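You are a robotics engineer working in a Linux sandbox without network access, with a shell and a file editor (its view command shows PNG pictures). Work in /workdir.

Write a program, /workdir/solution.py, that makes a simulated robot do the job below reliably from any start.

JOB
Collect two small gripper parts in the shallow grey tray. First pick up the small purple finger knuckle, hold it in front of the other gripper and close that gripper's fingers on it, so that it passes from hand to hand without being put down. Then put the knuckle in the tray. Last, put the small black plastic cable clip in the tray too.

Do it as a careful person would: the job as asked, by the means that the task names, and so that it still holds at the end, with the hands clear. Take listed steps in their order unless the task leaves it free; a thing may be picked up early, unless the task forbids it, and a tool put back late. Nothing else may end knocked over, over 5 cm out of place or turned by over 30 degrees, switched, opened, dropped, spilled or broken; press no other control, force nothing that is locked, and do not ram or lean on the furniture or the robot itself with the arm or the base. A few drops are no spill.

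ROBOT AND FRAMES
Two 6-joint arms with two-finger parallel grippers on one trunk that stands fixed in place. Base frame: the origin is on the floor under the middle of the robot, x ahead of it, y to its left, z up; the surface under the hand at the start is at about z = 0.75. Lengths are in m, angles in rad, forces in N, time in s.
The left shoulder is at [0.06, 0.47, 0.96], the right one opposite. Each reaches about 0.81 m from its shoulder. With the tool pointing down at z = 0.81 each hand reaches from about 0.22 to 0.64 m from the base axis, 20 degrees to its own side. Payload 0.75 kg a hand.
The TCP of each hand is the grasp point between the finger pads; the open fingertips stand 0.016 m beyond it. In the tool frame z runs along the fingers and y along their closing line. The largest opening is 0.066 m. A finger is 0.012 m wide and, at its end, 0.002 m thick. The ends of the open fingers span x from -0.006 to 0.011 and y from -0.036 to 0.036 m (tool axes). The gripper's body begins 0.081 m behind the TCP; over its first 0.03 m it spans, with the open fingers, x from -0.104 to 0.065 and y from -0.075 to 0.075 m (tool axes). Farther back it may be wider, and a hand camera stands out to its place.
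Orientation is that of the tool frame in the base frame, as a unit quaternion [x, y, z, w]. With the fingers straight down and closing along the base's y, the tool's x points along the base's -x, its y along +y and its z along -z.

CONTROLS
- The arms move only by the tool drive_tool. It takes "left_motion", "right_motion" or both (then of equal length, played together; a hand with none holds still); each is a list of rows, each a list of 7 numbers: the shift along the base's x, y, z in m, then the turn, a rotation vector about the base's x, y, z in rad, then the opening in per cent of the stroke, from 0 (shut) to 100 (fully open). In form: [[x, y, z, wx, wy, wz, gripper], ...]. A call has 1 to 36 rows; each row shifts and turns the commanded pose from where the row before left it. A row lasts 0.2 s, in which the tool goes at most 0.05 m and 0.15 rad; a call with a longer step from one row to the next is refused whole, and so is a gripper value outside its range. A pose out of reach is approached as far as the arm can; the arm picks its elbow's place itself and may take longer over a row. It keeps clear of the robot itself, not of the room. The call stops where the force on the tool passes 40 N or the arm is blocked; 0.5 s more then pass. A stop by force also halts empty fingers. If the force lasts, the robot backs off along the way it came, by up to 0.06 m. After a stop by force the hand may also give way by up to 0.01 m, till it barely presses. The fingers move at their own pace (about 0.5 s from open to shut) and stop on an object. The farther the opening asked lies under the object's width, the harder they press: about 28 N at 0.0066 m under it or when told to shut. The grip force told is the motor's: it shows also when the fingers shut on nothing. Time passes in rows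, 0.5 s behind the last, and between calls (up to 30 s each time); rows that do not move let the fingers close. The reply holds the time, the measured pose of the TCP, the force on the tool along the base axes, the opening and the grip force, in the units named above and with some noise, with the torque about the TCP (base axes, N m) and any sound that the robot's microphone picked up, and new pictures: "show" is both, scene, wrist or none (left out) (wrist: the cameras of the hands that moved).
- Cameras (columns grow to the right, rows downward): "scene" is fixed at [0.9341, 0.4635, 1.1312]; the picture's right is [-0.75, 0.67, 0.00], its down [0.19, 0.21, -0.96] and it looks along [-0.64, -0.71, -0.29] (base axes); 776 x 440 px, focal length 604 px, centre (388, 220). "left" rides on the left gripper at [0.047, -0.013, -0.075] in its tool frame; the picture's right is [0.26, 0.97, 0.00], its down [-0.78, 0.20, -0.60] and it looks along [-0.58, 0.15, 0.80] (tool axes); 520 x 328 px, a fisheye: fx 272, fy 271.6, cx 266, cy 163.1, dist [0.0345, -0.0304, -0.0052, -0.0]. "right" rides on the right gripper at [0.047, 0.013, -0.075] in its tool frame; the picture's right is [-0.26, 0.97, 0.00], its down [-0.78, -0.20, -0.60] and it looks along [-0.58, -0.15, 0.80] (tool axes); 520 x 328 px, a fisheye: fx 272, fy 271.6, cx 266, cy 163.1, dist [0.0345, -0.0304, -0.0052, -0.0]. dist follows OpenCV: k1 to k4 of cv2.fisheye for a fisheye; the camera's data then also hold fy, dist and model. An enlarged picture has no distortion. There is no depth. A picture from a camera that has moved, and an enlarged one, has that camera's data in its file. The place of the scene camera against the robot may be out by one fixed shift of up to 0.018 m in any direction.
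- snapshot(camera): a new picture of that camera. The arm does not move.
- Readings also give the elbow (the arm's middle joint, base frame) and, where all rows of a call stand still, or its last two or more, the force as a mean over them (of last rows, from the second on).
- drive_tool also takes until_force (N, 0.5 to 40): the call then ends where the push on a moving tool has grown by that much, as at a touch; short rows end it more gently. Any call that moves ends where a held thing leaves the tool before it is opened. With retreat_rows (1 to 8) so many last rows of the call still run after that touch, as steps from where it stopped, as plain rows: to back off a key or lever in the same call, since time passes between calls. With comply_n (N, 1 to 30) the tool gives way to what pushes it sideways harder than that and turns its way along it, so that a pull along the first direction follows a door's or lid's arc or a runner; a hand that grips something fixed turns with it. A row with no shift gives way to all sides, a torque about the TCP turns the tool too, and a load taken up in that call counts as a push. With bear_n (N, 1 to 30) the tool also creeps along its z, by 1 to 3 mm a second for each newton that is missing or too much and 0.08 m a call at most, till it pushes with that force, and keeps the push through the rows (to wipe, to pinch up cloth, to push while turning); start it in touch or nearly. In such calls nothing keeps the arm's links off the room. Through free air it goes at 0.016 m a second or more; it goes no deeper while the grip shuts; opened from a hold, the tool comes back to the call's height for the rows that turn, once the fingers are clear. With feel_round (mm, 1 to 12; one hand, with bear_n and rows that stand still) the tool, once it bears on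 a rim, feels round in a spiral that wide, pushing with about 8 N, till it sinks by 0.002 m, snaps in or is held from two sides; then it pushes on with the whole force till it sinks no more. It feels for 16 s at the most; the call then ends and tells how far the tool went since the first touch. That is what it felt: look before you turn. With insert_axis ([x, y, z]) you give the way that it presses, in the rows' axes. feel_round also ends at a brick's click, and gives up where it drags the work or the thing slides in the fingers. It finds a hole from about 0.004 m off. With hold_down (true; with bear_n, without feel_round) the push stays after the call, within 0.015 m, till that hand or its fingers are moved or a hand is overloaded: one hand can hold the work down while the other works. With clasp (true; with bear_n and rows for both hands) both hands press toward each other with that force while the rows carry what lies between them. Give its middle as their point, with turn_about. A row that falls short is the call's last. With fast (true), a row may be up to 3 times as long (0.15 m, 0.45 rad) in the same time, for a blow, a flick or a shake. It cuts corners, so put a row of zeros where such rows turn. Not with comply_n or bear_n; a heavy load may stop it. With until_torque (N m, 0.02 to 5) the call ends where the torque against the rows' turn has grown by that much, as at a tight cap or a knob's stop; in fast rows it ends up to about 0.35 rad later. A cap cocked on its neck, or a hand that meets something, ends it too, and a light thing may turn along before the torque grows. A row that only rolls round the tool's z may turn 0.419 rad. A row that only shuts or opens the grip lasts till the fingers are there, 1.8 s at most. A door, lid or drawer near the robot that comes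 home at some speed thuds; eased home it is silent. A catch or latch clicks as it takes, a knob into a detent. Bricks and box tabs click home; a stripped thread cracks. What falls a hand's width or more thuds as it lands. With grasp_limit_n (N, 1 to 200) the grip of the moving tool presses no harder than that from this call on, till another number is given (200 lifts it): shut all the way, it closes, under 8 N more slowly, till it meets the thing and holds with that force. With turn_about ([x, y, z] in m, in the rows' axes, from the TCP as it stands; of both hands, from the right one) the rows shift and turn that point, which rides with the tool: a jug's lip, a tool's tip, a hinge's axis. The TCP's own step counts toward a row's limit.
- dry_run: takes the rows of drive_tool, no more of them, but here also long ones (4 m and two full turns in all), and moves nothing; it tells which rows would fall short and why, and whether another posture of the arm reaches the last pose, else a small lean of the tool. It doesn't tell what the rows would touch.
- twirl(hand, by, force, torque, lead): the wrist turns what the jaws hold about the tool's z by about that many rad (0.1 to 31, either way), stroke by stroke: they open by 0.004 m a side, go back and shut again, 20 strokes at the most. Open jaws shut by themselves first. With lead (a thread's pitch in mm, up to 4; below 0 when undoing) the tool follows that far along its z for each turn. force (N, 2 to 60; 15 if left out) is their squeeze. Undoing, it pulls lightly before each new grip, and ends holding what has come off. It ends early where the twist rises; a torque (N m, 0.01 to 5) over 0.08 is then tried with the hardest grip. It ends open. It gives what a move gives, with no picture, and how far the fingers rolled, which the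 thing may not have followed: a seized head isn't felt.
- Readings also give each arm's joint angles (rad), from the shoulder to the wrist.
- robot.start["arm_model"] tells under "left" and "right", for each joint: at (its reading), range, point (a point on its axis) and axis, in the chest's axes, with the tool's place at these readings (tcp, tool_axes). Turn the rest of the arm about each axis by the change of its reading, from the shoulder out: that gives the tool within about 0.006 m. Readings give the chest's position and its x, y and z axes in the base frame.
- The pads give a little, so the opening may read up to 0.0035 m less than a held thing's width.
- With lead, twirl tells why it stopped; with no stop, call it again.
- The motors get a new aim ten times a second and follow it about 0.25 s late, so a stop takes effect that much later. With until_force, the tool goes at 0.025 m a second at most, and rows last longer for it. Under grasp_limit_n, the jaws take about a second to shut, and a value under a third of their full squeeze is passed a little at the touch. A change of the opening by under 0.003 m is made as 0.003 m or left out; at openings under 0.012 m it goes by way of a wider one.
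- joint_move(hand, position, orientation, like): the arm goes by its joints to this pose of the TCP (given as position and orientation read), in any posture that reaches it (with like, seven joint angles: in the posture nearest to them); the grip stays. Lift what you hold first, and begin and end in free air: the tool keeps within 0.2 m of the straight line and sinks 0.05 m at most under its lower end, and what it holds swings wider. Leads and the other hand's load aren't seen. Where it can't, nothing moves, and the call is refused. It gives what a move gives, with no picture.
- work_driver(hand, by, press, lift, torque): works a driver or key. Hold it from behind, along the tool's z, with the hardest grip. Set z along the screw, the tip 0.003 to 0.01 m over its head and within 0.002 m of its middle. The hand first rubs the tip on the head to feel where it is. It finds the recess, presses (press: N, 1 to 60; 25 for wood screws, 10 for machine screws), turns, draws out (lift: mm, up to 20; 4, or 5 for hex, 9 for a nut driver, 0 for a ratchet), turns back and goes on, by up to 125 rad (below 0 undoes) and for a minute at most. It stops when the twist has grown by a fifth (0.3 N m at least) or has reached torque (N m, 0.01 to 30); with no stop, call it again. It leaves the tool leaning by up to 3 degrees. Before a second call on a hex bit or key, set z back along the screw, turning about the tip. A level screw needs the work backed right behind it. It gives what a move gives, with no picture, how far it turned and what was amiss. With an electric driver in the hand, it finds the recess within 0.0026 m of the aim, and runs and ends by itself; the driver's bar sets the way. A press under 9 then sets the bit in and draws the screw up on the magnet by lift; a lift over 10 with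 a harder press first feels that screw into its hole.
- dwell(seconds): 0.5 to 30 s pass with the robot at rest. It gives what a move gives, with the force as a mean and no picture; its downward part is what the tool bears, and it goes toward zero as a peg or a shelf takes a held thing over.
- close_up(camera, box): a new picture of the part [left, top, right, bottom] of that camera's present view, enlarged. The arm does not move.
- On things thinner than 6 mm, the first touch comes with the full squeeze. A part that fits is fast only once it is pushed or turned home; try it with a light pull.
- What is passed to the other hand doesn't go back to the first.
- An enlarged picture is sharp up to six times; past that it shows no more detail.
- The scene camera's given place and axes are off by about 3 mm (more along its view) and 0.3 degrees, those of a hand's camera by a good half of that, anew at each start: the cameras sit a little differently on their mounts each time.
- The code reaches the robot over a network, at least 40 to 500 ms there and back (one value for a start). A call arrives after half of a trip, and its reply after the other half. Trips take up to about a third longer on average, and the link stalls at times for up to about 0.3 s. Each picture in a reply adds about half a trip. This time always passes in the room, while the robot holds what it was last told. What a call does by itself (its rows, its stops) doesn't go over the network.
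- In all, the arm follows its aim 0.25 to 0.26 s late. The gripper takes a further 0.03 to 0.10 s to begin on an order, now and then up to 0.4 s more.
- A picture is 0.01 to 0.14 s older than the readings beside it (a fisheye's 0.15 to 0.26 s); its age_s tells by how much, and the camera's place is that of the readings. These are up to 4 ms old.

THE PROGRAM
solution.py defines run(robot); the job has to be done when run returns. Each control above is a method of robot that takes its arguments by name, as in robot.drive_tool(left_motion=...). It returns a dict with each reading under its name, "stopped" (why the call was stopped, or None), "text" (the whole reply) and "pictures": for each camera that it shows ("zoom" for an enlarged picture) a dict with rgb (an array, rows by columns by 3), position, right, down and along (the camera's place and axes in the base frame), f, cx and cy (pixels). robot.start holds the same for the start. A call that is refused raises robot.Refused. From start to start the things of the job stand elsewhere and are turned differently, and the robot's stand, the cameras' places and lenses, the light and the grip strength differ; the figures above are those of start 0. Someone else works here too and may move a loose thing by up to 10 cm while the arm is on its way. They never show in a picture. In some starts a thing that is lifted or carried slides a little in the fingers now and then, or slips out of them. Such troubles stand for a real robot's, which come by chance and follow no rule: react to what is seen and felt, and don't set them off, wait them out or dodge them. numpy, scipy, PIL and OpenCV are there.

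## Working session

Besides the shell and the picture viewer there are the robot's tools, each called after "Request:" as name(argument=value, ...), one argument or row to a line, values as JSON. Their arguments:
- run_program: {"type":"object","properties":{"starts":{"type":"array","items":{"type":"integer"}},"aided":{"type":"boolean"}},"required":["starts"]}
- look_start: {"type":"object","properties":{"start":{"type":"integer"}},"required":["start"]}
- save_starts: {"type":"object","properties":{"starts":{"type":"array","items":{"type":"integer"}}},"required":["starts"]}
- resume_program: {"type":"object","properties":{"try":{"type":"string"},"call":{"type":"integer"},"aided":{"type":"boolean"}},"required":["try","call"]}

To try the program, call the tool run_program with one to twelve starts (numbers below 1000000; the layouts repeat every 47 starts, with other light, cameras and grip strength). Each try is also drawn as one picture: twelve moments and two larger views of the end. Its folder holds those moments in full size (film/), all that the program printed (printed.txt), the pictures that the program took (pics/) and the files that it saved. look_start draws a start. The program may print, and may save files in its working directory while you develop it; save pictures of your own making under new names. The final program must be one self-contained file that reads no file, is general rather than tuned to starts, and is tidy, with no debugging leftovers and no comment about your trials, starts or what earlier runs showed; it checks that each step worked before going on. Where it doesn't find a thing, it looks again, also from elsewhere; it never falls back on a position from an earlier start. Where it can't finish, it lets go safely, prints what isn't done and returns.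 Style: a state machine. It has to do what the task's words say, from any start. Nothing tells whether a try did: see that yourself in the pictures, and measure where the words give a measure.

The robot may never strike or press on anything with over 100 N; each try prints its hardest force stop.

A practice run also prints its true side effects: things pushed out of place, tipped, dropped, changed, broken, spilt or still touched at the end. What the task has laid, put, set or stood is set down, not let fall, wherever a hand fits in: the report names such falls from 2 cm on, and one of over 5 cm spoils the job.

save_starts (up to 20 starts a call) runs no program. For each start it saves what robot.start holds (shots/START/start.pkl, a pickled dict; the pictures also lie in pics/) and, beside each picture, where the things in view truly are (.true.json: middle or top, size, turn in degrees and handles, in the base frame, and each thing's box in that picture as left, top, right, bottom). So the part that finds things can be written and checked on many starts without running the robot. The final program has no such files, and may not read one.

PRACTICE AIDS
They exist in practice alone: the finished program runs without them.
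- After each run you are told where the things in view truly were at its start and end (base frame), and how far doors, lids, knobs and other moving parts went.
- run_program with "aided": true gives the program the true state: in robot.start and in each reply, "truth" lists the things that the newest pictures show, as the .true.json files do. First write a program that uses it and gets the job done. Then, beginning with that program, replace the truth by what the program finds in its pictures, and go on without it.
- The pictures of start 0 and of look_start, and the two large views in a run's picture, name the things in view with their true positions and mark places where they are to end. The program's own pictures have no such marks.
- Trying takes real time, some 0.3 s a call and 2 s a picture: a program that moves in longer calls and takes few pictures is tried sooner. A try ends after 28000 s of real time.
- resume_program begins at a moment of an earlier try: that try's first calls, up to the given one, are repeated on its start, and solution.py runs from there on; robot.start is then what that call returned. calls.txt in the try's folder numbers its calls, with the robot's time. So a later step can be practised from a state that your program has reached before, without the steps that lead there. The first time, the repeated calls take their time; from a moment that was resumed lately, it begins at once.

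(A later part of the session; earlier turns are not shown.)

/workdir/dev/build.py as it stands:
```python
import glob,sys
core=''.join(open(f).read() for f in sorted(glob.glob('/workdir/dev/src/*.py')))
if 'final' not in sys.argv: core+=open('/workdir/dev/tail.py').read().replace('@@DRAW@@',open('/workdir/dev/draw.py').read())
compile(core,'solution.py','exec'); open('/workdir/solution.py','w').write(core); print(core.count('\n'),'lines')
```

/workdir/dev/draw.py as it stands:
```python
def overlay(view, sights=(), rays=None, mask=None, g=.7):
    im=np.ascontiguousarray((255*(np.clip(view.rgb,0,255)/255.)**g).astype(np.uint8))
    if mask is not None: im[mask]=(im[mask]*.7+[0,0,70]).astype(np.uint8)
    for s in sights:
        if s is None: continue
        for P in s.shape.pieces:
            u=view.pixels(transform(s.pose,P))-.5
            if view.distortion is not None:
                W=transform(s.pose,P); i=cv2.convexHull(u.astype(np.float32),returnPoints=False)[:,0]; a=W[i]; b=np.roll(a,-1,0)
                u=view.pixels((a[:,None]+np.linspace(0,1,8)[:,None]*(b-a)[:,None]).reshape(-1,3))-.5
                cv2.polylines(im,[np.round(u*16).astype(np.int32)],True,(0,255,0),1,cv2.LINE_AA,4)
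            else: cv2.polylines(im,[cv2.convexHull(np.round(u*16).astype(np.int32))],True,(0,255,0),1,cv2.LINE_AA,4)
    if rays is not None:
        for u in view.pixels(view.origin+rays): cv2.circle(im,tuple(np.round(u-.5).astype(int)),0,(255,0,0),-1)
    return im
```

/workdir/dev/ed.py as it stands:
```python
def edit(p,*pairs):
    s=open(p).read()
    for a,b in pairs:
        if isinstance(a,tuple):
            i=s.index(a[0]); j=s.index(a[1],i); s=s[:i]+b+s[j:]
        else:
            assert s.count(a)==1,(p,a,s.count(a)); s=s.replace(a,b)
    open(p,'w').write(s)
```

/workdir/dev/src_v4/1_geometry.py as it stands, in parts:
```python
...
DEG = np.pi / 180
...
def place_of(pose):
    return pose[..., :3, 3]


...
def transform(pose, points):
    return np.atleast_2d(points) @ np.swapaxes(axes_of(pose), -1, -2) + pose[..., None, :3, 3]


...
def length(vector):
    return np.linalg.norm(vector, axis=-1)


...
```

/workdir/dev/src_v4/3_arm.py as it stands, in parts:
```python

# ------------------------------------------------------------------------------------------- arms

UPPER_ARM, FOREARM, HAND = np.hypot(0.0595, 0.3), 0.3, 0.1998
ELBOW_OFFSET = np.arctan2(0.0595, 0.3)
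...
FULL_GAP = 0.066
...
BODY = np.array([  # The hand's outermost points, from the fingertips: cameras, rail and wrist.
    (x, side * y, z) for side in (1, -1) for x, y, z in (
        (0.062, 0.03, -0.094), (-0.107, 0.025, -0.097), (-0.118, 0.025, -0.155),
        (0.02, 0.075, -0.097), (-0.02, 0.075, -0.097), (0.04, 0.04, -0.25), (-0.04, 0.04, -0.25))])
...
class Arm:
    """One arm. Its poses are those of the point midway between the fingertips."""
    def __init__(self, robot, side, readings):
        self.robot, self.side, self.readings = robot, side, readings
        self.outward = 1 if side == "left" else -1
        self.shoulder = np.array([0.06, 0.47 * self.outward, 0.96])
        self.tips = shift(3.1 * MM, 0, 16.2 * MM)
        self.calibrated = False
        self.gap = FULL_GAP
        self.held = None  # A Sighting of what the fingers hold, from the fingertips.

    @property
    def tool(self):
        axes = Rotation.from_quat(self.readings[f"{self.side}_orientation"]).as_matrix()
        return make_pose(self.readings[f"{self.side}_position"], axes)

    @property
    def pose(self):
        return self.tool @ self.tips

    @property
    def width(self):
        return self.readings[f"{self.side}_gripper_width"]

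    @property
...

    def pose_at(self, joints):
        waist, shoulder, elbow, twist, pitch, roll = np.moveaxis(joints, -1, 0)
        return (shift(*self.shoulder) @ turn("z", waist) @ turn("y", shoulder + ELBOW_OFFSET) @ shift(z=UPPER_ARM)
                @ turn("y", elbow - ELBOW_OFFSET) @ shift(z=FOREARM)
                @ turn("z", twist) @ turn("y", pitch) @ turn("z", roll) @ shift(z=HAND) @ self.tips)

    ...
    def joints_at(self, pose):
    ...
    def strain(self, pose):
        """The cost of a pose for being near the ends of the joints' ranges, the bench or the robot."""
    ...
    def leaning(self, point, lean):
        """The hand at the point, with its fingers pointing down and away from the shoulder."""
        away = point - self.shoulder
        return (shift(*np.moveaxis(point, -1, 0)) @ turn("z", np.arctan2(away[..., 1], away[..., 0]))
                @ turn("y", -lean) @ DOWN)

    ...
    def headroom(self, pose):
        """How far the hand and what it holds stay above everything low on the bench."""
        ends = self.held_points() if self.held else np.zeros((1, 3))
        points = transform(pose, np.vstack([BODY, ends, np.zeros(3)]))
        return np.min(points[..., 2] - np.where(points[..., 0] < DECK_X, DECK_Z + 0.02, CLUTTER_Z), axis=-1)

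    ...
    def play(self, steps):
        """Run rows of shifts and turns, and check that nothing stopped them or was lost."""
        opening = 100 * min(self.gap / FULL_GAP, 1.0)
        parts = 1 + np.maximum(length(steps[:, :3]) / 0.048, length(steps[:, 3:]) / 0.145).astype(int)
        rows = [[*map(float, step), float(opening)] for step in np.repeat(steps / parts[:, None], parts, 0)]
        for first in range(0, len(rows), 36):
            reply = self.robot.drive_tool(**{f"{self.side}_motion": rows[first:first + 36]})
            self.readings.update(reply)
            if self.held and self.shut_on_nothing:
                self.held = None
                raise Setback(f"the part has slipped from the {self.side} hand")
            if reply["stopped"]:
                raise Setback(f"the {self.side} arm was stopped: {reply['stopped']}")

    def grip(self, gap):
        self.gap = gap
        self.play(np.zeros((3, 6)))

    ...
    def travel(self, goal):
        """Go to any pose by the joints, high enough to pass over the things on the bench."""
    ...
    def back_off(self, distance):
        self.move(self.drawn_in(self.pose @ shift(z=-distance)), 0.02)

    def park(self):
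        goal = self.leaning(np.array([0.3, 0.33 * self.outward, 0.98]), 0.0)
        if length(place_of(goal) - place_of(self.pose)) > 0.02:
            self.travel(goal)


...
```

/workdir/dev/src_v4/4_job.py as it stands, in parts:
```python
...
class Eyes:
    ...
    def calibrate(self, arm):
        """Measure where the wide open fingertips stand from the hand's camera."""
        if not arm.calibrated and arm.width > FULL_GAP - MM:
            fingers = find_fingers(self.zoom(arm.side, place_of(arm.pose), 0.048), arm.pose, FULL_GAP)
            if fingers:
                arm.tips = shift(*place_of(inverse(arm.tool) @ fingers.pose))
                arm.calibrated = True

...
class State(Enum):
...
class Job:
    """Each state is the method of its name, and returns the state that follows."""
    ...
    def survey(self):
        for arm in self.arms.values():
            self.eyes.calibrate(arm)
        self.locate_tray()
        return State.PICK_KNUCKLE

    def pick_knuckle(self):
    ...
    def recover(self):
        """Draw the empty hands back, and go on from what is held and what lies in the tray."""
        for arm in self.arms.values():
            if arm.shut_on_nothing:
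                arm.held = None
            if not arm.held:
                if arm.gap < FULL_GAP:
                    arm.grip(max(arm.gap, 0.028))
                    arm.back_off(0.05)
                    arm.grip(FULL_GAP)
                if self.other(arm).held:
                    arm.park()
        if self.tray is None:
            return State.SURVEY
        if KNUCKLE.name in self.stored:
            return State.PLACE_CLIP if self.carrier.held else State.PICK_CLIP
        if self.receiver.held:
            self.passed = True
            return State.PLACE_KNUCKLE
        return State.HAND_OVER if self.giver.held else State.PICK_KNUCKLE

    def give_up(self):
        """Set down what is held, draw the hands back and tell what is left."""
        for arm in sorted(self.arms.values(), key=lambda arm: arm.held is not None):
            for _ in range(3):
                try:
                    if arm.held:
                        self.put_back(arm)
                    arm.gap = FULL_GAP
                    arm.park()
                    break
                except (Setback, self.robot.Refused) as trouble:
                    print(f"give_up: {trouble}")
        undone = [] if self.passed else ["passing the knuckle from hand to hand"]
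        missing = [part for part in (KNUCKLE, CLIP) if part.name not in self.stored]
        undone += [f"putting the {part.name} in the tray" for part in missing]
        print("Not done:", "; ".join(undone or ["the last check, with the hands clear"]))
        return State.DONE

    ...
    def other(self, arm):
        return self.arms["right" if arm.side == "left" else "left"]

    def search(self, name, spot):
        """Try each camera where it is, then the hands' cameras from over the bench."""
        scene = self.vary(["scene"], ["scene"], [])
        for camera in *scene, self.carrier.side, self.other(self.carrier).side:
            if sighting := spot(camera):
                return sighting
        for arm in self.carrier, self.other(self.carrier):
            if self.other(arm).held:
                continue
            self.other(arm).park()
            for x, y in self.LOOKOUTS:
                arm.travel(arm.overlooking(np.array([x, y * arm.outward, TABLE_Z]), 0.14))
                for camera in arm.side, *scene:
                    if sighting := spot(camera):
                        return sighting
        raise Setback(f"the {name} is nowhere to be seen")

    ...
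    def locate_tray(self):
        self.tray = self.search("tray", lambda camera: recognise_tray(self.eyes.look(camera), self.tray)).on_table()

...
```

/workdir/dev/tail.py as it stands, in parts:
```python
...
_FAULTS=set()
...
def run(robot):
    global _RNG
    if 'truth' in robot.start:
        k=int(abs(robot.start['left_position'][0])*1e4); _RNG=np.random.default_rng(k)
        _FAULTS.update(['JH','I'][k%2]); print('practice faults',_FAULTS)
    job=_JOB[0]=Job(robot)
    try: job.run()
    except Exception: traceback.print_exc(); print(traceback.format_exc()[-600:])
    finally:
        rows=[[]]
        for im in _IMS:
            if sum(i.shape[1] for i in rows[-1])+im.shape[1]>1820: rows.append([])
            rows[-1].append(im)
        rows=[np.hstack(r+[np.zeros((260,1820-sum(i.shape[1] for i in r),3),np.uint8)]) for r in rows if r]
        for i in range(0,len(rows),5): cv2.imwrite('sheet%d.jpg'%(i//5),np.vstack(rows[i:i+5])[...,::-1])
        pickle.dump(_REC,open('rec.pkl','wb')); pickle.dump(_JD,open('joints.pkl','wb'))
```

```bash
cd /workdir/dev; python - <<'E'
from ed import edit
edit('src/3_arm.py',
("""        self.held = None  # A Sighting of what the fingers hold, from the fingertips.
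""","""        self.held = None  # A Sighting of what the fingers hold, from the fingertips.
        self.blocked = False
"""),
("""    def pose_at(self, joints):""","""    @property
    def swung_out(self):
        \"\"\"Whether the arm points to its own end of the bench, where tall tools stand.\"\"\"
        return self.outward * self.joints_at(self.pose)[0] > -25 * DEG

    def pose_at(self, joints):"""),
("""            if reply["stopped"]:
""","""            if reply["stopped"]:
                self.blocked = True
"""),
(("    def park(self):","\n\n# -------"),'''    def tucked(self, heading, reach):
        return self.leaning(self.shoulder + [reach * np.cos(heading), reach * np.sin(heading), 0.02], 0.0)

    def park(self):
        """Go aside, near the shoulder. Where something may be in the way, draw in before swinging."""
        if self.blocked or self.swung_out:
            self.blocked = False
            self.travel(self.tucked(self.joints_at(self.pose)[0], 0.24))
        goal = self.tucked(-30 * DEG * self.outward, 0.278)
        if length(place_of(goal) - place_of(self.pose)) > 0.02:
            self.travel(goal)
'''))
edit('src/4_job.py',
("""            self.eyes.calibrate(arm)
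        self.locate_tray()
""","""            if arm.swung_out:
                arm.park()
            self.eyes.calibrate(arm)
        self.locate_tray()
"""),
(('        """Draw the empty hands back, and go on','        if self.tray is None:'),'''        """Draw empty and blocked hands back, and go on from what is held and what lies in the tray."""
        for arm in self.empty_first():
            if not arm.held and arm.gap < FULL_GAP:
                arm.grip(max(arm.gap, 0.028))
                arm.back_off(0.05)
                arm.grip(FULL_GAP)
            if arm.blocked or self.other(arm).held:
                arm.park()
'''),
("        for arm in sorted(self.arms.values(), key=lambda arm: arm.held is not None):\n","        for arm in self.empty_first():\n"),
("""    def search(self, name, spot):""","""    def empty_first(self):
        return sorted(self.arms.values(), key=lambda arm: arm.held is not None)

    def search(self, name, spot):"""))
E
grep -n "shut_on_nothing" src/*.py
python - <<'E'
import sys; sys.path.insert(0,'/workdir/dev')
from lib import *
for side in 'left','right':
    a=Arm(None,side,{})
    for h in (-50,-30,0,40):
        p=a.tucked(h*DEG*a.outward,0.24); print(side,h,place_of(p).round(3),a.joints_at(p).round(2),a.strain(p).round(2),a.headroom(p).round(3),transform(p,BODY)[:,0].max().round(3))
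    print(place_of(a.tucked(-30*DEG*a.outward,0.278)))
E
```

```text
src/3_arm.py:46:    def shut_on_nothing(self):
src/3_arm.py:129:            if self.held and self.shut_on_nothing:
src/4_job.py:149:        if receiver.shut_on_nothing:
left -50 [0.2 0.3 1. ] [-0.9 -0.4  2.1  0.   1.4 -0. ] 0.0 0.16 0.309
left -30 [0.3 0.3 1. ] [-0.5 -0.4  2.1  0.   1.4 -0. ] 0.0 0.16 0.383
left 0 [0.3 0.5 1. ] [ 0.  -0.4  2.1  0.   1.4  0. ] 0.0 0.16 0.418
left 40 [0.2 0.6 1. ] [ 0.7 -0.4  2.1 -0.   1.4  0. ] 0.0 0.16 0.35
[0.3 0.3 1. ]
right -50 [ 0.2 -0.3  1. ] [ 0.9 -0.4  2.1 -0.   1.4  0. ] 0.0 0.16 0.309
right -30 [ 0.3 -0.3  1. ] [ 0.5 -0.4  2.1 -0.   1.4  0. ] 0.0 0.16 0.383
right 0 [ 0.3 -0.5  1. ] [ 0.  -0.4  2.1  0.   1.4  0. ] 0.0 0.16 0.418
right 40 [ 0.2 -0.6  1. ] [-0.7 -0.4  2.1  0.   1.4 -0. ] 0.0 0.16 0.35
[ 0.3 -0.3  1. ]
```

```bash
cd /workdir/dev; python - <<'E'
from ed import edit
edit('src/4_job.py',
("""        for arm in self.empty_first():
            if not arm.held and arm.gap""","""        for arm in self.arms.values():
            if arm.shut_on_nothing:
                arm.held = None
        for arm in self.empty_first():
            if not arm.held and arm.gap"""))
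edit('tail.py',("        _FAULTS.update(['JH','I'][k%2]); print('practice faults',_FAULTS)\n",
"        Job.survey=lambda self:([self.eyes.calibrate(a) for a in self.arms.values()],self.locate_tray(),State.PICK_KNUCKLE)[-1]; print('practice: no drawing in at the start')\n"))
E
python build.py
```

```text
1423 lines
```

Request:
run_program(
  starts=[31415,37,61],
)

```text
start 31415: the program ran to its end; ended at 172 s after 87 calls; force stops 0; side effects: none; picture: runs/019_start31415/film.png
truly, at the start (base frame, m): small purple finger knuckle middle [0.555, 0.078, 0.756], turned -169.0 degrees; parts tray middle [0.621, -0.04, 0.76], turned -3.0 degrees; black cable clip middle [0.356, -0.029, 0.755], turned 133.0 degrees; large stepper motor shaft middle [0.346, -0.183, 0.809], turned to 0.0 degrees (shut 0.0, open 360.0); large stepper motor middle [0.345, -0.179, 0.775], turned 110.0 degrees; brown prototype board middle [0.4, -0.112, 0.752], turned 59.0 degrees; yellow motor strap middle [0.398, -0.188, 0.752], turned 63.0 degrees; boom signal wire middle [0.585, -0.383, 0.98]; boom servo wire middle [0.597, -0.388, 0.966]; boom forearm middle [0.567, -0.458, 1.056], turned to 0.0 degrees (shut 0.0, open 25.0); boom video cable middle [0.631, -0.394, 0.98]; camera head middle [0.693, -0.314, 1.034], turned to 0.0 degrees (shut 0.0, open 40.0); camera head lead middle [0.676, -0.362, 1.01]; boom turntable middle [0.607, -0.399, 0.852], turned to -0.0 degrees (shut 0.0, open 20.0); boom upper link middle [0.562, -0.489, 0.987], turned to -0.0 degrees (shut 0.0, open 20.0); lens focus ring middle [0.722, -0.277, 1.041], turned to 0.0 degrees (shut 0.0, open 120.0)
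truly, at the end (base frame, m): small purple finger knuckle middle [0.649, -0.056, 0.761], turned 51.0 degrees; parts tray middle [0.621, -0.04, 0.76], turned -3.0 degrees; black cable clip middle [0.582, -0.042, 0.759], turned 0.0 degrees; large stepper motor shaft middle [0.346, -0.183, 0.809], turned to 0.0 degrees (shut 0.0, open 360.0); large stepper motor middle [0.345, -0.179, 0.775], turned 110.0 degrees; boom signal wire middle [0.585, -0.383, 0.98]; yellow motor strap middle [0.398, -0.188, 0.752], turned 63.0 degrees; boom forearm middle [0.567, -0.458, 1.056], turned to 0.0 degrees (shut 0.0, open 25.0); boom servo wire middle [0.597, -0.388, 0.966]; boom upper link middle [0.562, -0.489, 0.987], turned to -0.0 degrees (shut 0.0, open 20.0); boom video cable middle [0.631, -0.394, 0.98]; brown prototype board middle [0.4, -0.112, 0.752], turned 59.0 degrees; boom turntable middle [0.607, -0.399, 0.852], turned to -0.0 degrees (shut 0.0, open 20.0); camera head lead middle [0.676, -0.362, 1.01]; press lever middle [0.666, 0.48, 1.031], turned to -0.0 degrees (shut 0.0, open 125.0); camera head middle [0.693, -0.314, 1.034], turned to 0.0 degrees (shut 0.0, open 40.0)
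truly, parts that move: large stepper motor shaft turns from 0 (shut) to 360 (open) degrees: 0 at the start, 0 to 0 on the way, 0 at the end; boom forearm turns from 0 (shut) to 25 (open) degrees: 0 at the start, 0 to 0 on the way, 0 at the end; camera head turns from 0 (shut) to 40 (open) degrees: 0 at the start, 0 to 0 on the way, 0 at the end; boom turntable turns from 0 (shut) to 20 (open) degrees: -0 at the start, -0 to -0 on the way, -0 at the end; boom upper link turns from 0 (shut) to 20 (open) degrees: -0 at the start, -0 to -0 on the way, -0 at the end; lens focus ring turns from 0 (shut) to 120 (open) degrees: 0 at the start, 0 to 0 on the way, 0 at the end; press lever turns from 0 (shut) to 125 (open) degrees: -0 at the start, -0 to -0 on the way, -0 at the end
Done: the knuckle has passed from hand to hand, and it and the clip lie in the tray.

start 37: the program ran to its end; ended at 162 s after 101 calls; force stops 0; side effects: none; picture: runs/019_start37/film.png
truly, at the start (base frame, m): small purple finger knuckle middle [0.543, 0.032, 0.756], turned -73.0 degrees; parts tray middle [0.56, -0.098, 0.76], turned 10.0 degrees; black cable clip middle [0.355, -0.163, 0.755], turned 21.0 degrees; large stepper motor shaft middle [0.346, -0.283, 0.809], turned to 0.0 degrees (shut 0.0, open 360.0); large stepper motor middle [0.345, -0.279, 0.775], turned 110.0 degrees; brown prototype board middle [0.4, -0.212, 0.752], turned 59.0 degrees; yellow motor strap middle [0.398, -0.288, 0.752], turned 63.0 degrees; boom signal wire middle [0.585, -0.483, 0.98]; boom servo wire middle [0.597, -0.488, 0.966]; camera head middle [0.693, -0.414, 1.034], turned to 0.0 degrees (shut 0.0, open 40.0); lens focus ring middle [0.722, -0.377, 1.041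], turned to 0.0 degrees (shut 0.0, open 120.0); camera head lead middle [0.676, -0.462, 1.01]; boom turntable middle [0.607, -0.499, 0.852], turned to -0.0 degrees (shut 0.0, open 20.0); boom forearm middle [0.567, -0.558, 1.056], turned to 0.0 degrees (shut 0.0, open 25.0); boom upper link middle [0.562, -0.589, 0.987], turned to -0.0 degrees (shut 0.0, open 20.0); press lever middle [0.666, 0.38, 1.031], turned to -0.0 degrees (shut 0.0, open 125.0)
truly, at the end (base frame, m): small purple finger knuckle middle [0.533, -0.097, 0.76], turned -139.0 degrees; parts tray middle [0.56, -0.098, 0.76], turned 10.0 degrees; black cable clip middle [0.584, -0.096, 0.759], turned 34.0 degrees; large stepper motor shaft middle [0.346, -0.283, 0.809], turned to 0.0 degrees (shut 0.0, open 360.0); large stepper motor middle [0.345, -0.279, 0.775], turned 110.0 degrees; yellow motor strap middle [0.398, -0.288, 0.752], turned 63.0 degrees; brown prototype board middle [0.4, -0.212, 0.752], turned 59.0 degrees; boom signal wire middle [0.585, -0.483, 0.98]; boom servo wire middle [0.597, -0.488, 0.966]; boom forearm middle [0.567, -0.558, 1.056], turned to 0.0 degrees (shut 0.0, open 25.0); boom upper link middle [0.562, -0.589, 0.987], turned to -0.0 degrees (shut 0.0, open 20.0); boom video cable middle [0.631, -0.494, 0.98]; press lever middle [0.666, 0.38, 1.031], turned to -0.0 degrees (shut 0.0, open 125.0); boom turntable middle [0.607, -0.499, 0.852], turned to -0.0 degrees (shut 0.0, open 20.0); camera head middle [0.693, -0.414, 1.034], turned to 0.0 degrees (shut 0.0, open 40.0); lens focus ring middle [0.722, -0.377, 1.041], turned to 0.0 degrees (shut 0.0, open 120.0)
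truly, parts that move: large stepper motor shaft turns from 0 (shut) to 360 (open) degrees: 0 at the start, 0 to 0 on the way, 0 at the end; camera head turns from 0 (shut) to 40 (open) degrees: 0 at the start, 0 to 0 on the way, 0 at the end; lens focus ring turns from 0 (shut) to 120 (open) degrees: 0 at the start, 0 to 0 on the way, 0 at the end; boom turntable turns from 0 (shut) to 20 (open) degrees: -0 at the start, -0 to -0 on the way, -0 at the end; boom forearm turns from 0 (shut) to 25 (open) degrees: 0 at the start, 0 to 0 on the way, 0 at the end; boom upper link turns from 0 (shut) to 20 (open) degrees: -0 at the start, -0 to -0 on the way, -0 at the end; press lever turns from 0 (shut) to 125 (open) degrees: -0 at the start, -0 to -0 on the way, -0 at the end; press ram slides from 0 (shut) to 34 (open) mm: 0 at the start, 0 to 0 on the way, 0 at the end
pick_clip: the fingers closed to 0.0 mm, which is not the cable clip's width
Done: the knuckle has passed from hand to hand, and it and the clip lie in the tray.

start 61: the program ran to its end; ended at 168 s after 103 calls; force stops 0; side effects: none; picture: runs/019_start61/film.png
truly, at the start (base frame, m): small purple finger knuckle middle [0.504, 0.126, 0.756], turned -75.0 degrees; parts tray middle [0.62, -0.049, 0.76], turned -52.0 degrees; black cable clip middle [0.338, -0.115, 0.755], turned 34.0 degrees; large stepper motor shaft middle [0.346, -0.233, 0.809], turned to 0.0 degrees (shut 0.0, open 360.0); large stepper motor middle [0.345, -0.229, 0.775], turned 110.0 degrees; brown prototype board middle [0.4, -0.161, 0.752], turned 59.0 degrees; yellow motor strap middle [0.398, -0.237, 0.752], turned 63.0 degrees; press lever middle [0.666, 0.43, 1.031], turned to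 -0.0 degrees (shut 0.0, open 125.0); camera head middle [0.693, -0.364, 1.034], turned to 0.0 degrees (shut 0.0, open 40.0)
truly, at the end (base frame, m): small purple finger knuckle middle [0.601, -0.023, 0.76], turned -126.0 degrees; parts tray middle [0.621, -0.048, 0.76], turned -52.0 degrees; black cable clip middle [0.622, -0.078, 0.759], turned 37.0 degrees; large stepper motor shaft middle [0.346, -0.233, 0.809], turned to 0.0 degrees (shut 0.0, open 360.0); large stepper motor middle [0.345, -0.229, 0.775], turned 110.0 degrees; yellow motor strap middle [0.398, -0.237, 0.752], turned 63.0 degrees; brown prototype board middle [0.4, -0.161, 0.752], turned 59.0 degrees; boom forearm middle [0.567, -0.508, 1.056], turned to 0.0 degrees (shut 0.0, open 25.0); boom upper link middle [0.562, -0.539, 0.987], turned to -0.0 degrees (shut 0.0, open 20.0); boom turntable middle [0.607, -0.449, 0.852], turned to -0.0 degrees (shut 0.0, open 20.0); press lever middle [0.666, 0.43, 1.031], turned to -0.0 degrees (shut 0.0, open 125.0); camera head middle [0.693, -0.364, 1.034], turned to 0.0 degrees (shut 0.0, open 40.0)
truly, parts that move: large stepper motor shaft turns from 0 (shut) to 360 (open) degrees: 0 at the start, 0 to 0 on the way, 0 at the end; press lever turns from 0 (shut) to 125 (open) degrees: -0 at the start, -0 to -0 on the way, -0 at the end; camera head turns from 0 (shut) to 40 (open) degrees: 0 at the start, 0 to 0 on the way, 0 at the end; boom turntable turns from 0 (shut) to 20 (open) degrees: -0 at the start, -0 to -0 on the way, -0 at the end; press ram slides from 0 (shut) to 34 (open) mm: 0 at the start, 0 to 0 on the way, 0 at the end; boom forearm turns from 0 (shut) to 25 (open) degrees: 0 at the start, 0 to 0 on the way, 0 at the end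; boom upper link turns from 0 (shut) to 20 (open) degrees: -0 at the start, -0 to -0 on the way, -0 at the end
pick_clip: the cable clip is no longer where it was
Done: the knuckle has passed from hand to hand, and it and the clip lie in the tray.
```

```bash
cd /workdir/runs; awk '/STATE pick_clip/{f=1} f' 019_start37/log.txt | head -70 | cut -c1-190; echo; awk '/STATE pick_clip/{f=1} f' 019_start61/log.txt | head -40 | cut -c1-190; ls 019_start37
```

```text
100.8 STATE pick_clip
100.8   see 18 recognise cable clip m0.87 [ 355.1 -159.4  742.4] tilt 1 yaw 21 sh12 (0.2s)
106.4   right move [ 342.2 -164.6  826.5] tilt 0 err [-1.4 -1.1 -0.3] 0.4deg n 1 F [ 0.8  2.  -0.7]
106.4   right travel [ 342.2 -164.6  826.5] tilt 0 err [-1.4 -1.1 -0.3] 0.4deg n 1 F [ 0.8  2.  -0.7]
106.4   see 19 recognise cable clip m0.90 [ 358.  -162.6  757.3] tilt 1 yaw 22 sh12 (0.1s)
106.4  DO take right cable clip   
108.9   right move [ 361.5 -160.5  783.9] tilt 1 err [-0.6 -0.5 -0.6] 0.3deg n 1 F [-5.3 -5.  -2.2]
108.9   see 20 follow cable clip m0.95 [ 356.9 -163.   756.7] tilt 1 yaw 22 sh12 (0.0s)
112.9   right move [ 360.6 -161.6  753.3] tilt 1 err [0.9 0.3 0.4] 0.1deg n 2 F [ 2.3  1.9 -2.9]
112.9   see 21 follow cable clip NONE (0.0s)
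114.5   right grip 15 -> 14.8
115.8   right grip 0 -> 0.0
115.8 !! take the fingers closed to 0.0 mm, which is not the cable clip's width
115.8 !! pick_clip the fingers closed to 0.0 mm, which is not the cable clip's width
115.8 STATE recover
117.2   right grip 28 -> 28.1
119.4   right move [ 360.9 -159.6  804.1] tilt 2 err [0.6 0.3 0.2] 0.3deg n 1 F [-2.9 -4.4 -3.2]
121.2   right grip 66 -> 65.9
121.2 STATE pick_clip
121.2   see 22 recognise cable clip m0.82 [ 455.2 -144.2  751.8] tilt 2 yaw 15 sh12 (0.6s)
124.5   right travel [ 441.9 -147.9  826.5] tilt 0 err [-1.   1.  -3.2] 0.3deg n 1 F [3.6 4.9 0. ]
124.5   see 23 recognise cable clip m0.91 [ 436.6 -156.1  756.4] tilt 1 yaw 14 sh12 (0.1s)
124.5  DO take right cable clip   
126.8   right move [ 440.5 -154.5  783.1] tilt 1 err [ 0.6 -1.  -0.1] 0.1deg n 1 F [ 6.4  5.  -0.5]
126.8   see 24 follow cable clip m0.95 [ 435.7 -155.8  756.8] tilt 1 yaw 14 sh12 (0.0s)
131.1   right move [ 439.6 -154.9  753.4] tilt 1 err [0.6 0.4 0.9] 0.2deg n 2 F [ 4.3  3.8 -0.9]
131.1   see 25 follow cable clip m0.95 [ 435.7 -154.8  756.5] tilt 2 yaw 14 sh12 (0.0s)
132.8   right grip 15 -> 15.2
134.2   right grip 0 -> 11.8
134.2    held [ 4.9  0.  -2.1] x [-100.     0.1   -0.6] None
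136.5   right move [ 440.6 -154.   794.4] tilt 1 err [ 0.5  1.1 -0.3] 0.4deg n 1 F [-4.7 -4.9 -1.7]
136.5 STATE place_clip
139.2   right travel [ 513.  -136.8  904.7] tilt 5 err [ 1.1  2.  -4. ] 1.0deg n 1 F [-9.5 -7.5 -4.7]
139.2  DO check_hold right cable clip
139.2   see 26 follow cable clip m0.94 [ 509.8 -137.8  902.5] tilt 5 yaw 35 sh12 (0.0s)
139.2    held [ 5.   0.2 -2.2] x [-100.    -1.4   -1.9] 0.00038189877194235426
139.2   see 27 recognise_tray  m0.72 [562.  -99.9 769.5] tilt 1 yaw 10 sh99 (0.1s)
144.5   right move [590.2 -92.5 807.6] tilt 25 err [-0.3 -0.5 -2.2] 0.3deg n 2 F [ 3.2  1.6 -1.1]
144.5   see 28 recognise_tray  m0.36 [559.5 -98.5 770.4] tilt 1 yaw 11 sh99 (0.2s)
147.3   right move [587.6 -91.  768.1] tilt 25 err [-1.1 -0.9 -0.7] 0.2deg n 1 F [-3.4 -2.9 -1.8]
148.7   right grip 26 -> 25.5
151.1   right move [586.9 -91.7 807.8] tilt 25 err [0.8 1.9 1.6] 0.4deg n 1 F [14.6 11.3 -1.2]
153.4   right grip 66 -> 65.9
153.4  DO lies_in_tray cable clip
155.8   right travel [ 510.5 -135.2  904.7] tilt 5 err [3.9 2.4 3.9] 0.3deg n 1 F [15.6 11.7  2.9]
155.8   see 29 recognise_tray  m0.94 [ 560.7 -101.6  767.6] tilt 1 yaw 10 sh99 (0.1s)
155.8     True {'knuckle': array([-25.9,   6.3,  10.7]), 'cable clip': array([21.9, -3.3, 10.4])}
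155.8 STATE check
155.8  DO lies_in_tray knuckle
155.8   see 30 recognise_tray  m0.97 [ 561.9 -100.4  769.4] tilt 1 yaw 10 sh99 (0.1s)
155.8     True {'cable clip': array([21.9, -3.3, 10.4]), 'knuckle': array([-25.8,   6.3,  10.7])}
155.8  DO lies_in_tray cable clip
155.8   see 31 recognise_tray  m0.97 [ 561.9 -100.3  769.5] tilt 1 yaw 10 sh99 (0.1s)
155.8     True {'knuckle': array([-25.8,   6.3,  10.7]), 'cable clip': array([21.9, -3.2, 10.3])}
161.9   right move [ 300.8 -331.   980. ] tilt 0 err [-0.1 -0.9  1. ] 0.3deg n 1 F [ 1.4 -0.9 -2.7]
161.9   right travel [ 300.8 -331.   980. ] tilt 0 err [-0.1 -0.9  1. ] 0.3deg n 1 F [ 1.4 -0.9 -2.7]

101.3 STATE pick_clip
101.3   see 17 recognise cable clip NONE (0.0s)
101.3   see 18 recognise cable clip NONE (0.0s)
101.3   see 19 recognise cable clip NONE (0.0s)
101.3   see 20 recognise cable clip NONE (0.0s)
101.3   see 21 recognise cable clip NONE (0.0s)
107.3   right travel [ 358.3 -117.4  890. ] tilt 0 err [-0.3  1.3  5.2] 0.3deg n 1 F [ 2.   1.6 -0.2]
107.3   see 22 recognise cable clip m0.90 [ 339.1 -119.8  753.8] tilt 1 yaw 32 sh12 (0.1s)
110.7   right travel [ 327.2 -127.3  826.5] tilt 0 err [-1.3 -2.9 -0.5] 0.7deg n 1 F [ 4.3  4.2 -1.1]
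110.7   see 23 recognise cable clip m0.89 [ 339. -119.  753.] tilt 1 yaw 32 sh12 (0.1s)
110.7  DO take right cable clip   
113.4   right move [ 342.6 -116.3  779.7] tilt 1 err [-1.2 -0.3 -0.8] 0.3deg n 1 F [-1.8 -2.  -3. ]
113.4   see 24 follow cable clip NONE (0.0s)
113.4 !! take the cable clip is no longer where it was
113.4 !! pick_clip the cable clip is no longer where it was
113.4 STATE recover
115.1   right grip 28 -> 28.6
117.4   right move [ 341.5 -115.6  828.9] tilt 1 err [1.2 1.2 1.4] 0.3deg n 1 F [ 0.   0.8 -0.9]
118.9   right grip 66 -> 65.7
118.9 STATE pick_clip
118.9   see 25 recognise cable clip m0.86 [400.2 -76.9 743.9] tilt 1 yaw 35 sh12 (0.1s)
123.6   right move [388.8 -85.  826.5] tilt 0 err [2.7 1.  3.4] 0.5deg n 1 F [0.5 0.  0. ]
123.6   right travel [388.8 -85.  826.5] tilt 0 err [2.7 1.  3.4] 0.5deg n 1 F [0.5 0.  0. ]
123.6   see 26 recognise cable clip m0.89 [394.7 -81.  753.1] tilt 2 yaw 33 sh12 (0.1s)
123.6  DO take right cable clip   
128.1   right move [398.3 -78.1 779.7] tilt 2 err [-0.2  0.1  0.5] 0.3deg n 2 F [-6.1 -6.8 -2.8]
128.1   see 27 follow cable clip m0.95 [394.6 -79.7 753.2] tilt 2 yaw 33 sh12 (0.1s)
130.8   right move [397.9 -77.7 749.8] tilt 2 err [ 0.4 -0.2 -0.1] 0.1deg n 1 F [ 7.3  7.4 -2. ]
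130.8   see 28 follow cable clip m0.94 [394.4 -79.2 753.6] tilt 2 yaw 33 sh12 (0.1s)
132.7   right grip 15 -> 14.8
134.2   right grip 0 -> 11.7
134.2    held [ 3.9  0.  -3.7] x [-100.    -0.5    0.2] None
136.7   right move [398.1 -77.9 789.8] tilt 2 err [1.2 0.7 1.6] 0.0deg n 1 F [ 2.3  3.6 -1.4]
136.7 STATE place_clip
139.6   right travel [ 545.4 -109.4  884.3] tilt 20 err [ 0.   3.4 -2.4] 0.7deg n 1 F [-1.  -1.3 -2.1]
139.6  DO check_hold right cable clip
139.6   see 29 follow cable clip m0.63 [ 542.2 -108.8  883.2] tilt 17 yaw 36 sh12 (0.0s)
139.6    held [ 3.9  0.  -3.7] x [-100.    -0.5    0.2] 0.0
139.6   see 30 recognise_tray  m0.70 [621.  -53.2 762.7] tilt 1 yaw 125 sh99 (0.1s)
147.0   right move [626.2 -79.1 801.5] tilt 35 err [ 0.6 -0.1  0.4] 0.4deg n 3 F [ 1.9  1.4 -1.7]
calls.txt
film
film.png
joints.pkl
log.txt
pics
printed.txt
rec.pkl
sheet0.jpg
sheet1.jpg
solution.py
```

Request:
run_program(
  starts=[31415],
  aided=true,
)

```text
start 31415: the program ran to its end; ended at 190 s after 98 calls; force stops 1, the hardest at 44 N; side effects: none; picture: runs/020_start31415/film.png
truly, at the start (base frame, m): small purple finger knuckle middle [0.555, 0.078, 0.756], turned -169.0 degrees; parts tray middle [0.621, -0.04, 0.76], turned -3.0 degrees; black cable clip middle [0.356, -0.029, 0.755], turned 133.0 degrees; large stepper motor shaft middle [0.346, -0.183, 0.809], turned to 0.0 degrees (shut 0.0, open 360.0); large stepper motor middle [0.345, -0.179, 0.775], turned 110.0 degrees; brown prototype board middle [0.4, -0.112, 0.752], turned 59.0 degrees; yellow motor strap middle [0.398, -0.188, 0.752], turned 63.0 degrees; boom signal wire middle [0.585, -0.383, 0.98]; boom servo wire middle [0.597, -0.388, 0.966]; boom forearm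 middle [0.567, -0.458, 1.056], turned to 0.0 degrees (shut 0.0, open 25.0); boom video cable middle [0.631, -0.394, 0.98]; camera head middle [0.693, -0.314, 1.034], turned to 0.0 degrees (shut 0.0, open 40.0); camera head lead middle [0.676, -0.362, 1.01]; boom turntable middle [0.607, -0.399, 0.852], turned to -0.0 degrees (shut 0.0, open 20.0); boom upper link middle [0.562, -0.489, 0.987], turned to -0.0 degrees (shut 0.0, open 20.0); lens focus ring middle [0.722, -0.277, 1.041], turned to 0.0 degrees (shut 0.0, open 120.0)
truly, at the end (base frame, m): small purple finger knuckle middle [0.646, -0.054, 0.76], turned 47.0 degrees; parts tray middle [0.621, -0.04, 0.76], turned -3.0 degrees; black cable clip middle [0.589, -0.049, 0.759], turned 33.0 degrees; large stepper motor shaft middle [0.346, -0.183, 0.809], turned to 0.0 degrees (shut 0.0, open 360.0); large stepper motor middle [0.345, -0.179, 0.775], turned 110.0 degrees; boom signal wire middle [0.585, -0.383, 0.98]; yellow motor strap middle [0.398, -0.188, 0.752], turned 63.0 degrees; boom forearm middle [0.567, -0.458, 1.056], turned to 0.0 degrees (shut 0.0, open 25.0); boom servo wire middle [0.597, -0.388, 0.966]; boom upper link middle [0.562, -0.489, 0.987], turned to -0.0 degrees (shut 0.0, open 20.0); boom video cable middle [0.631, -0.394, 0.98]; brown prototype board middle [0.4, -0.112, 0.752], turned 59.0 degrees; boom turntable middle [0.607, -0.399, 0.852], turned to -0.0 degrees (shut 0.0, open 20.0); camera head lead middle [0.676, -0.362, 1.01]; press lever middle [0.666, 0.48, 1.031], turned to -0.0 degrees (shut 0.0, open 125.0); camera head middle [0.693, -0.314, 1.034], turned to 0.0 degrees (shut 0.0, open 40.0)
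truly, parts that move: large stepper motor shaft turns from 0 (shut) to 360 (open) degrees: 0 at the start, 0 to 0 on the way, 0 at the end; boom forearm turns from 0 (shut) to 25 (open) degrees: 0 at the start, 0 to 0 on the way, 0 at the end; camera head turns from 0 (shut) to 40 (open) degrees: 0 at the start, 0 to 0 on the way, 0 at the end; boom turntable turns from 0 (shut) to 20 (open) degrees: -0 at the start, -0 to -0 on the way, -0 at the end; boom upper link turns from 0 (shut) to 20 (open) degrees: -0 at the start, -0 to -0 on the way, -0 at the end; lens focus ring turns from 0 (shut) to 120 (open) degrees: 0 at the start, 0 to 0 on the way, 0 at the end; press lever turns from 0 (shut) to 125 (open) degrees: -0 at the start, -0 to -0 on the way, -0 at the end; press ram slides from 0 (shut) to 34 (open) mm: 0 at the start, 0 to 0 on the way, 0 at the end
practice: no drawing in at the start
pick_knuckle: the left arm was stopped: stopped in row 22 (left hand): the force on the tool passed its limit at 44 N (the readings are from after the stop); the commanded pose is now the measured one
Done: the knuckle has passed from hand to hand, and it and the clip lie in the tray.
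```

```bash
cd /workdir/dev; python build.py final; python -m pyflakes ../solution.py 2>&1 | head; python - <<'E'
import random,glob
random.seed(20261226)
used={int(d.split('start')[1]) for d in glob.glob('/workdir/runs/*_start*')}
lay=list(range(47)); random.shuffle(lay)
lay=[19,37,14]+[l for l in lay if l not in(19,37,14)]+[9]
out=[47*random.randrange(100,21000)+l for l in lay]
assert not used&set(out)
for i in range(0,48,12): print(out[i:i+12],[s%47 for s in out[i:i+12]])
E
```

```text
1280 lines
python3.13: No module named pyflakes
[374562, 70443, 678224, 429638, 975164, 917423, 332148, 910575, 203024, 781105, 751233, 58737] [19, 37, 14, 11, 8, 30, 46, 44, 31, 12, 32, 34]
[227266, 748849, 804218, 862647, 445881, 394064, 683986, 440130, 863742, 197274, 365038, 483494] [21, 45, 1, 9, 39, 16, 42, 22, 23, 15, 36, 5]
[948571, 144654, 482448, 163892, 494693, 550296, 943986, 34682, 561979, 21695, 328650, 601112] [17, 35, 40, 3, 18, 20, 38, 43, 0, 28, 26, 29]
[944890, 209832, 773908, 297476, 970131, 18778, 469422, 238458, 717133, 655127, 941702, 835998] [2, 24, 6, 13, 4, 25, 33, 27, 7, 41, 10, 9]
```

Request:
run_program(
  starts=[374562,70443,678224,429638,975164,917423,332148,910575,203024,781105,751233,58737],
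)

```text
start 374562: the program ran to its end; ended at 159 s after 85 calls; force stops 0; side effects: none; picture: runs/021_start374562/film.png
truly, at the start (base frame, m): small purple finger knuckle middle [0.555, 0.078, 0.756], turned -169.0 degrees; parts tray middle [0.621, -0.04, 0.76], turned -3.0 degrees; black cable clip middle [0.356, -0.029, 0.755], turned 133.0 degrees; large stepper motor shaft middle [0.346, -0.183, 0.809], turned to 0.0 degrees (shut 0.0, open 360.0); large stepper motor middle [0.345, -0.179, 0.775], turned 110.0 degrees; brown prototype board middle [0.4, -0.111, 0.752], turned 59.0 degrees; yellow motor strap middle [0.398, -0.187, 0.752], turned 63.0 degrees; boom signal wire middle [0.585, -0.383, 0.98]; boom servo wire middle [0.597, -0.388, 0.966]; boom video cable middle [0.631, -0.394, 0.98]; camera head middle [0.693, -0.314, 1.034], turned to 0.0 degrees (shut 0.0, open 40.0); boom forearm middle [0.567, -0.458, 1.056], turned to 0.0 degrees (shut 0.0, open 25.0); camera head lead middle [0.676, -0.362, 1.01]; lens focus ring middle [0.722, -0.277, 1.041], turned to 0.0 degrees (shut 0.0, open 120.0); boom turntable middle [0.607, -0.399, 0.852], turned to -0.0 degrees (shut 0.0, open 20.0); boom upper link middle [0.562, -0.489, 0.987], turned to -0.0 degrees (shut 0.0, open 20.0)
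truly, at the end (base frame, m): small purple finger knuckle middle [0.638, -0.052, 0.76], turned 59.0 degrees; parts tray middle [0.621, -0.04, 0.76], turned -3.0 degrees; black cable clip middle [0.579, -0.051, 0.759], turned 35.0 degrees; large stepper motor shaft middle [0.346, -0.183, 0.809], turned to 0.0 degrees (shut 0.0, open 360.0); large stepper motor middle [0.345, -0.179, 0.775], turned 110.0 degrees; boom signal wire middle [0.585, -0.383, 0.98]; yellow motor strap middle [0.398, -0.187, 0.752], turned 63.0 degrees; boom forearm middle [0.567, -0.458, 1.056], turned to 0.0 degrees (shut 0.0, open 25.0); boom servo wire middle [0.597, -0.388, 0.966]; boom upper link middle [0.562, -0.489, 0.987], turned to -0.0 degrees (shut 0.0, open 20.0); boom video cable middle [0.631, -0.394, 0.98]; brown prototype board middle [0.4, -0.111, 0.752], turned 59.0 degrees; boom turntable middle [0.607, -0.399, 0.852], turned to -0.0 degrees (shut 0.0, open 20.0); camera head lead middle [0.676, -0.362, 1.01]; camera head middle [0.693, -0.314, 1.034], turned to 0.0 degrees (shut 0.0, open 40.0); grey motor cable middle [0.619, -0.496, 0.816]
truly, parts that move: large stepper motor shaft turns from 0 (shut) to 360 (open) degrees: 0 at the start, 0 to 0 on the way, 0 at the end; camera head turns from 0 (shut) to 40 (open) degrees: 0 at the start, 0 to 0 on the way, 0 at the end; boom forearm turns from 0 (shut) to 25 (open) degrees: 0 at the start, 0 to 0 on the way, 0 at the end; lens focus ring turns from 0 (shut) to 120 (open) degrees: 0 at the start, 0 to 0 on the way, 0 at the end; boom turntable turns from 0 (shut) to 20 (open) degrees: -0 at the start, -0 to -0 on the way, -0 at the end; boom upper link turns from 0 (shut) to 20 (open) degrees: -0 at the start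, -0 to -0 on the way, -0 at the end; press lever turns from 0 (shut) to 125 (open) degrees: -0 at the start, -0 to -0 on the way, -0 at the end
Done: the knuckle has passed from hand to hand, and it and the clip lie in the tray.

start 70443: the program ran to its end; ended at 166 s after 82 calls; force stops 0; side effects: none; picture: runs/021_start70443/film.png
truly, at the start (base frame, m): small purple finger knuckle middle [0.543, 0.032, 0.756], turned -73.0 degrees; parts tray middle [0.56, -0.098, 0.76], turned 10.0 degrees; black cable clip middle [0.355, -0.163, 0.755], turned 21.0 degrees; large stepper motor shaft middle [0.346, -0.283, 0.809], turned to 0.0 degrees (shut 0.0, open 360.0); large stepper motor middle [0.345, -0.279, 0.775], turned 110.0 degrees; brown prototype board middle [0.4, -0.211, 0.752], turned 59.0 degrees; yellow motor strap middle [0.398, -0.287, 0.752], turned 63.0 degrees; press lever middle [0.666, 0.38, 1.031], turned to -0.0 degrees (shut 0.0, open 125.0)
truly, at the end (base frame, m): small purple finger knuckle middle [0.591, -0.086, 0.76], turned -142.0 degrees; parts tray middle [0.56, -0.098, 0.76], turned 10.0 degrees; black cable clip middle [0.529, -0.105, 0.759], turned 37.0 degrees; large stepper motor shaft middle [0.346, -0.283, 0.809], turned to 0.0 degrees (shut 0.0, open 360.0); large stepper motor middle [0.345, -0.279, 0.775], turned 110.0 degrees; yellow motor strap middle [0.398, -0.287, 0.752], turned 63.0 degrees; brown prototype board middle [0.4, -0.211, 0.752], turned 59.0 degrees; boom servo wire middle [0.597, -0.488, 0.966]; boom forearm middle [0.567, -0.558, 1.056], turned to 0.0 degrees (shut 0.0, open 25.0); boom upper link middle [0.562, -0.589, 0.987], turned to -0.0 degrees (shut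 0.0, open 20.0); press lever middle [0.666, 0.38, 1.031], turned to -0.0 degrees (shut 0.0, open 125.0); boom turntable middle [0.607, -0.499, 0.852], turned to -0.0 degrees (shut 0.0, open 20.0); camera head middle [0.693, -0.414, 1.034], turned to 0.0 degrees (shut 0.0, open 40.0); lens focus ring middle [0.722, -0.377, 1.041], turned to 0.0 degrees (shut 0.0, open 120.0); press ram middle [0.74, 0.34, 0.903], slid to 0.0 (shut 0.0, open 0.034)
truly, parts that move: large stepper motor shaft turns from 0 (shut) to 360 (open) degrees: 0 at the start, 0 to 0 on the way, 0 at the end; press lever turns from 0 (shut) to 125 (open) degrees: -0 at the start, -0 to -0 on the way, -0 at the end; press ram slides from 0 (shut) to 34 (open) mm: 0 at the start, 0 to 0 on the way, 0 at the end; boom forearm turns from 0 (shut) to 25 (open) degrees: 0 at the start, 0 to 0 on the way, 0 at the end; boom upper link turns from 0 (shut) to 20 (open) degrees: -0 at the start, -0 to -0 on the way, -0 at the end; boom turntable turns from 0 (shut) to 20 (open) degrees: -0 at the start, -0 to -0 on the way, -0 at the end; camera head turns from 0 (shut) to 40 (open) degrees: 0 at the start, 0 to 0 on the way, 0 at the end; lens focus ring turns from 0 (shut) to 120 (open) degrees: 0 at the start, 0 to 0 on the way, 0 at the end
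Done: the knuckle has passed from hand to hand, and it and the clip lie in the tray.

start 678224: the program ran to its end; ended at 146 s after 90 calls; force stops 0; side effects: none; picture: runs/021_start678224/film.png
truly, at the start (base frame, m): small purple finger knuckle middle [0.504, 0.126, 0.756], turned -75.0 degrees; parts tray middle [0.62, -0.049, 0.76], turned -52.0 degrees; black cable clip middle [0.338, -0.115, 0.755], turned 34.0 degrees; large stepper motor shaft middle [0.346, -0.233, 0.809], turned to 0.0 degrees (shut 0.0, open 360.0); large stepper motor middle [0.345, -0.229, 0.775], turned 110.0 degrees; yellow motor strap middle [0.398, -0.238, 0.752], turned 63.0 degrees; brown prototype board middle [0.4, -0.162, 0.752], turned 59.0 degrees; boom signal wire middle [0.585, -0.433, 0.98]; boom servo wire middle [0.597, -0.438, 0.966]; boom video cable middle [0.631, -0.444, 0.98]; camera head middle [0.693, -0.364, 1.034], turned to 0.0 degrees (shut 0.0, open 40.0); camera head lead middle [0.676, -0.412, 1.01]; boom turntable middle [0.607, -0.449, 0.852], turned to -0.0 degrees (shut 0.0, open 20.0); lens focus ring middle [0.722, -0.327, 1.041], turned to 0.0 degrees (shut 0.0, open 120.0); boom forearm middle [0.567, -0.508, 1.056], turned to 0.0 degrees (shut 0.0, open 25.0); boom upper link middle [0.562, -0.539, 0.987], turned to -0.0 degrees (shut 0.0, open 20.0)
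truly, at the end (base frame, m): small purple finger knuckle middle [0.602, -0.031, 0.76], turned -138.0 degrees; parts tray middle [0.62, -0.049, 0.76], turned -52.0 degrees; black cable clip middle [0.621, -0.079, 0.759], turned 36.0 degrees; large stepper motor shaft middle [0.346, -0.233, 0.809], turned to 0.0 degrees (shut 0.0, open 360.0); large stepper motor middle [0.345, -0.229, 0.775], turned 110.0 degrees; yellow motor strap middle [0.398, -0.238, 0.752], turned 63.0 degrees; boom signal wire middle [0.585, -0.433, 0.98]; brown prototype board middle [0.4, -0.162, 0.752], turned 59.0 degrees; boom servo wire middle [0.597, -0.438, 0.966]; boom forearm middle [0.567, -0.508, 1.056], turned to 0.0 degrees (shut 0.0, open 25.0); boom upper link middle [0.562, -0.539, 0.987], turned to -0.0 degrees (shut 0.0, open 20.0); boom video cable middle [0.631, -0.444, 0.98]; boom turntable middle [0.607, -0.449, 0.852], turned to -0.0 degrees (shut 0.0, open 20.0); press lever middle [0.666, 0.43, 1.031], turned to -0.0 degrees (shut 0.0, open 125.0); camera head middle [0.693, -0.364, 1.034], turned to 0.0 degrees (shut 0.0, open 40.0); lens focus ring middle [0.722, -0.327, 1.041], turned to 0.0 degrees (shut 0.0, open 120.0)
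truly, parts that move: large stepper motor shaft turns from 0 (shut) to 360 (open) degrees: 0 at the start, 0 to 0 on the way, 0 at the end; camera head turns from 0 (shut) to 40 (open) degrees: 0 at the start, 0 to 0 on the way, 0 at the end; boom turntable turns from 0 (shut) to 20 (open) degrees: -0 at the start, -0 to -0 on the way, -0 at the end; lens focus ring turns from 0 (shut) to 120 (open) degrees: 0 at the start, 0 to 0 on the way, 0 at the end; boom forearm turns from 0 (shut) to 25 (open) degrees: 0 at the start, 0 to 0 on the way, 0 at the end; boom upper link turns from 0 (shut) to 20 (open) degrees: -0 at the start, -0 to -0 on the way, -0 at the end; press ram slides from 0 (shut) to 34 (open) mm: 0 at the start, 0 to 0 on the way, 0 at the end; press lever turns from 0 (shut) to 125 (open) degrees: -0 at the start, -0 to -0 on the way, -0 at the end
Done: the knuckle has passed from hand to hand, and it and the clip lie in the tray.

start 429638: the program ran to its end; ended at 177 s after 104 calls; force stops 0; side effects: none; picture: runs/021_start429638/film.png
truly, at the start (base frame, m): small purple finger knuckle middle [0.457, 0.144, 0.756], turned -14.0 degrees; parts tray middle [0.654, -0.097, 0.76], turned -153.0 degrees; black cable clip middle [0.318, -0.195, 0.755], turned -50.0 degrees; large stepper motor shaft middle [0.346, -0.283, 0.809], turned to 0.0 degrees (shut 0.0, open 360.0); large stepper motor middle [0.345, -0.279, 0.775], turned 110.0 degrees; brown prototype board middle [0.4, -0.211, 0.752], turned 59.0 degrees; yellow motor strap middle [0.398, -0.287, 0.752], turned 63.0 degrees; boom signal wire middle [0.585, -0.483, 0.98]; boom servo wire middle [0.597, -0.488, 0.966]; camera head middle [0.693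, -0.414, 1.034], turned to 0.0 degrees (shut 0.0, open 40.0); boom forearm middle [0.567, -0.558, 1.056], turned to 0.0 degrees (shut 0.0, open 25.0); boom video cable middle [0.631, -0.494, 0.98]; lens focus ring middle [0.722, -0.377, 1.041], turned to 0.0 degrees (shut 0.0, open 120.0); press lever middle [0.666, 0.38, 1.031], turned to -0.0 degrees (shut 0.0, open 125.0); boom upper link middle [0.562, -0.589, 0.987], turned to -0.0 degrees (shut 0.0, open 20.0); boom turntable middle [0.607, -0.499, 0.852], turned to -0.0 degrees (shut 0.0, open 20.0)
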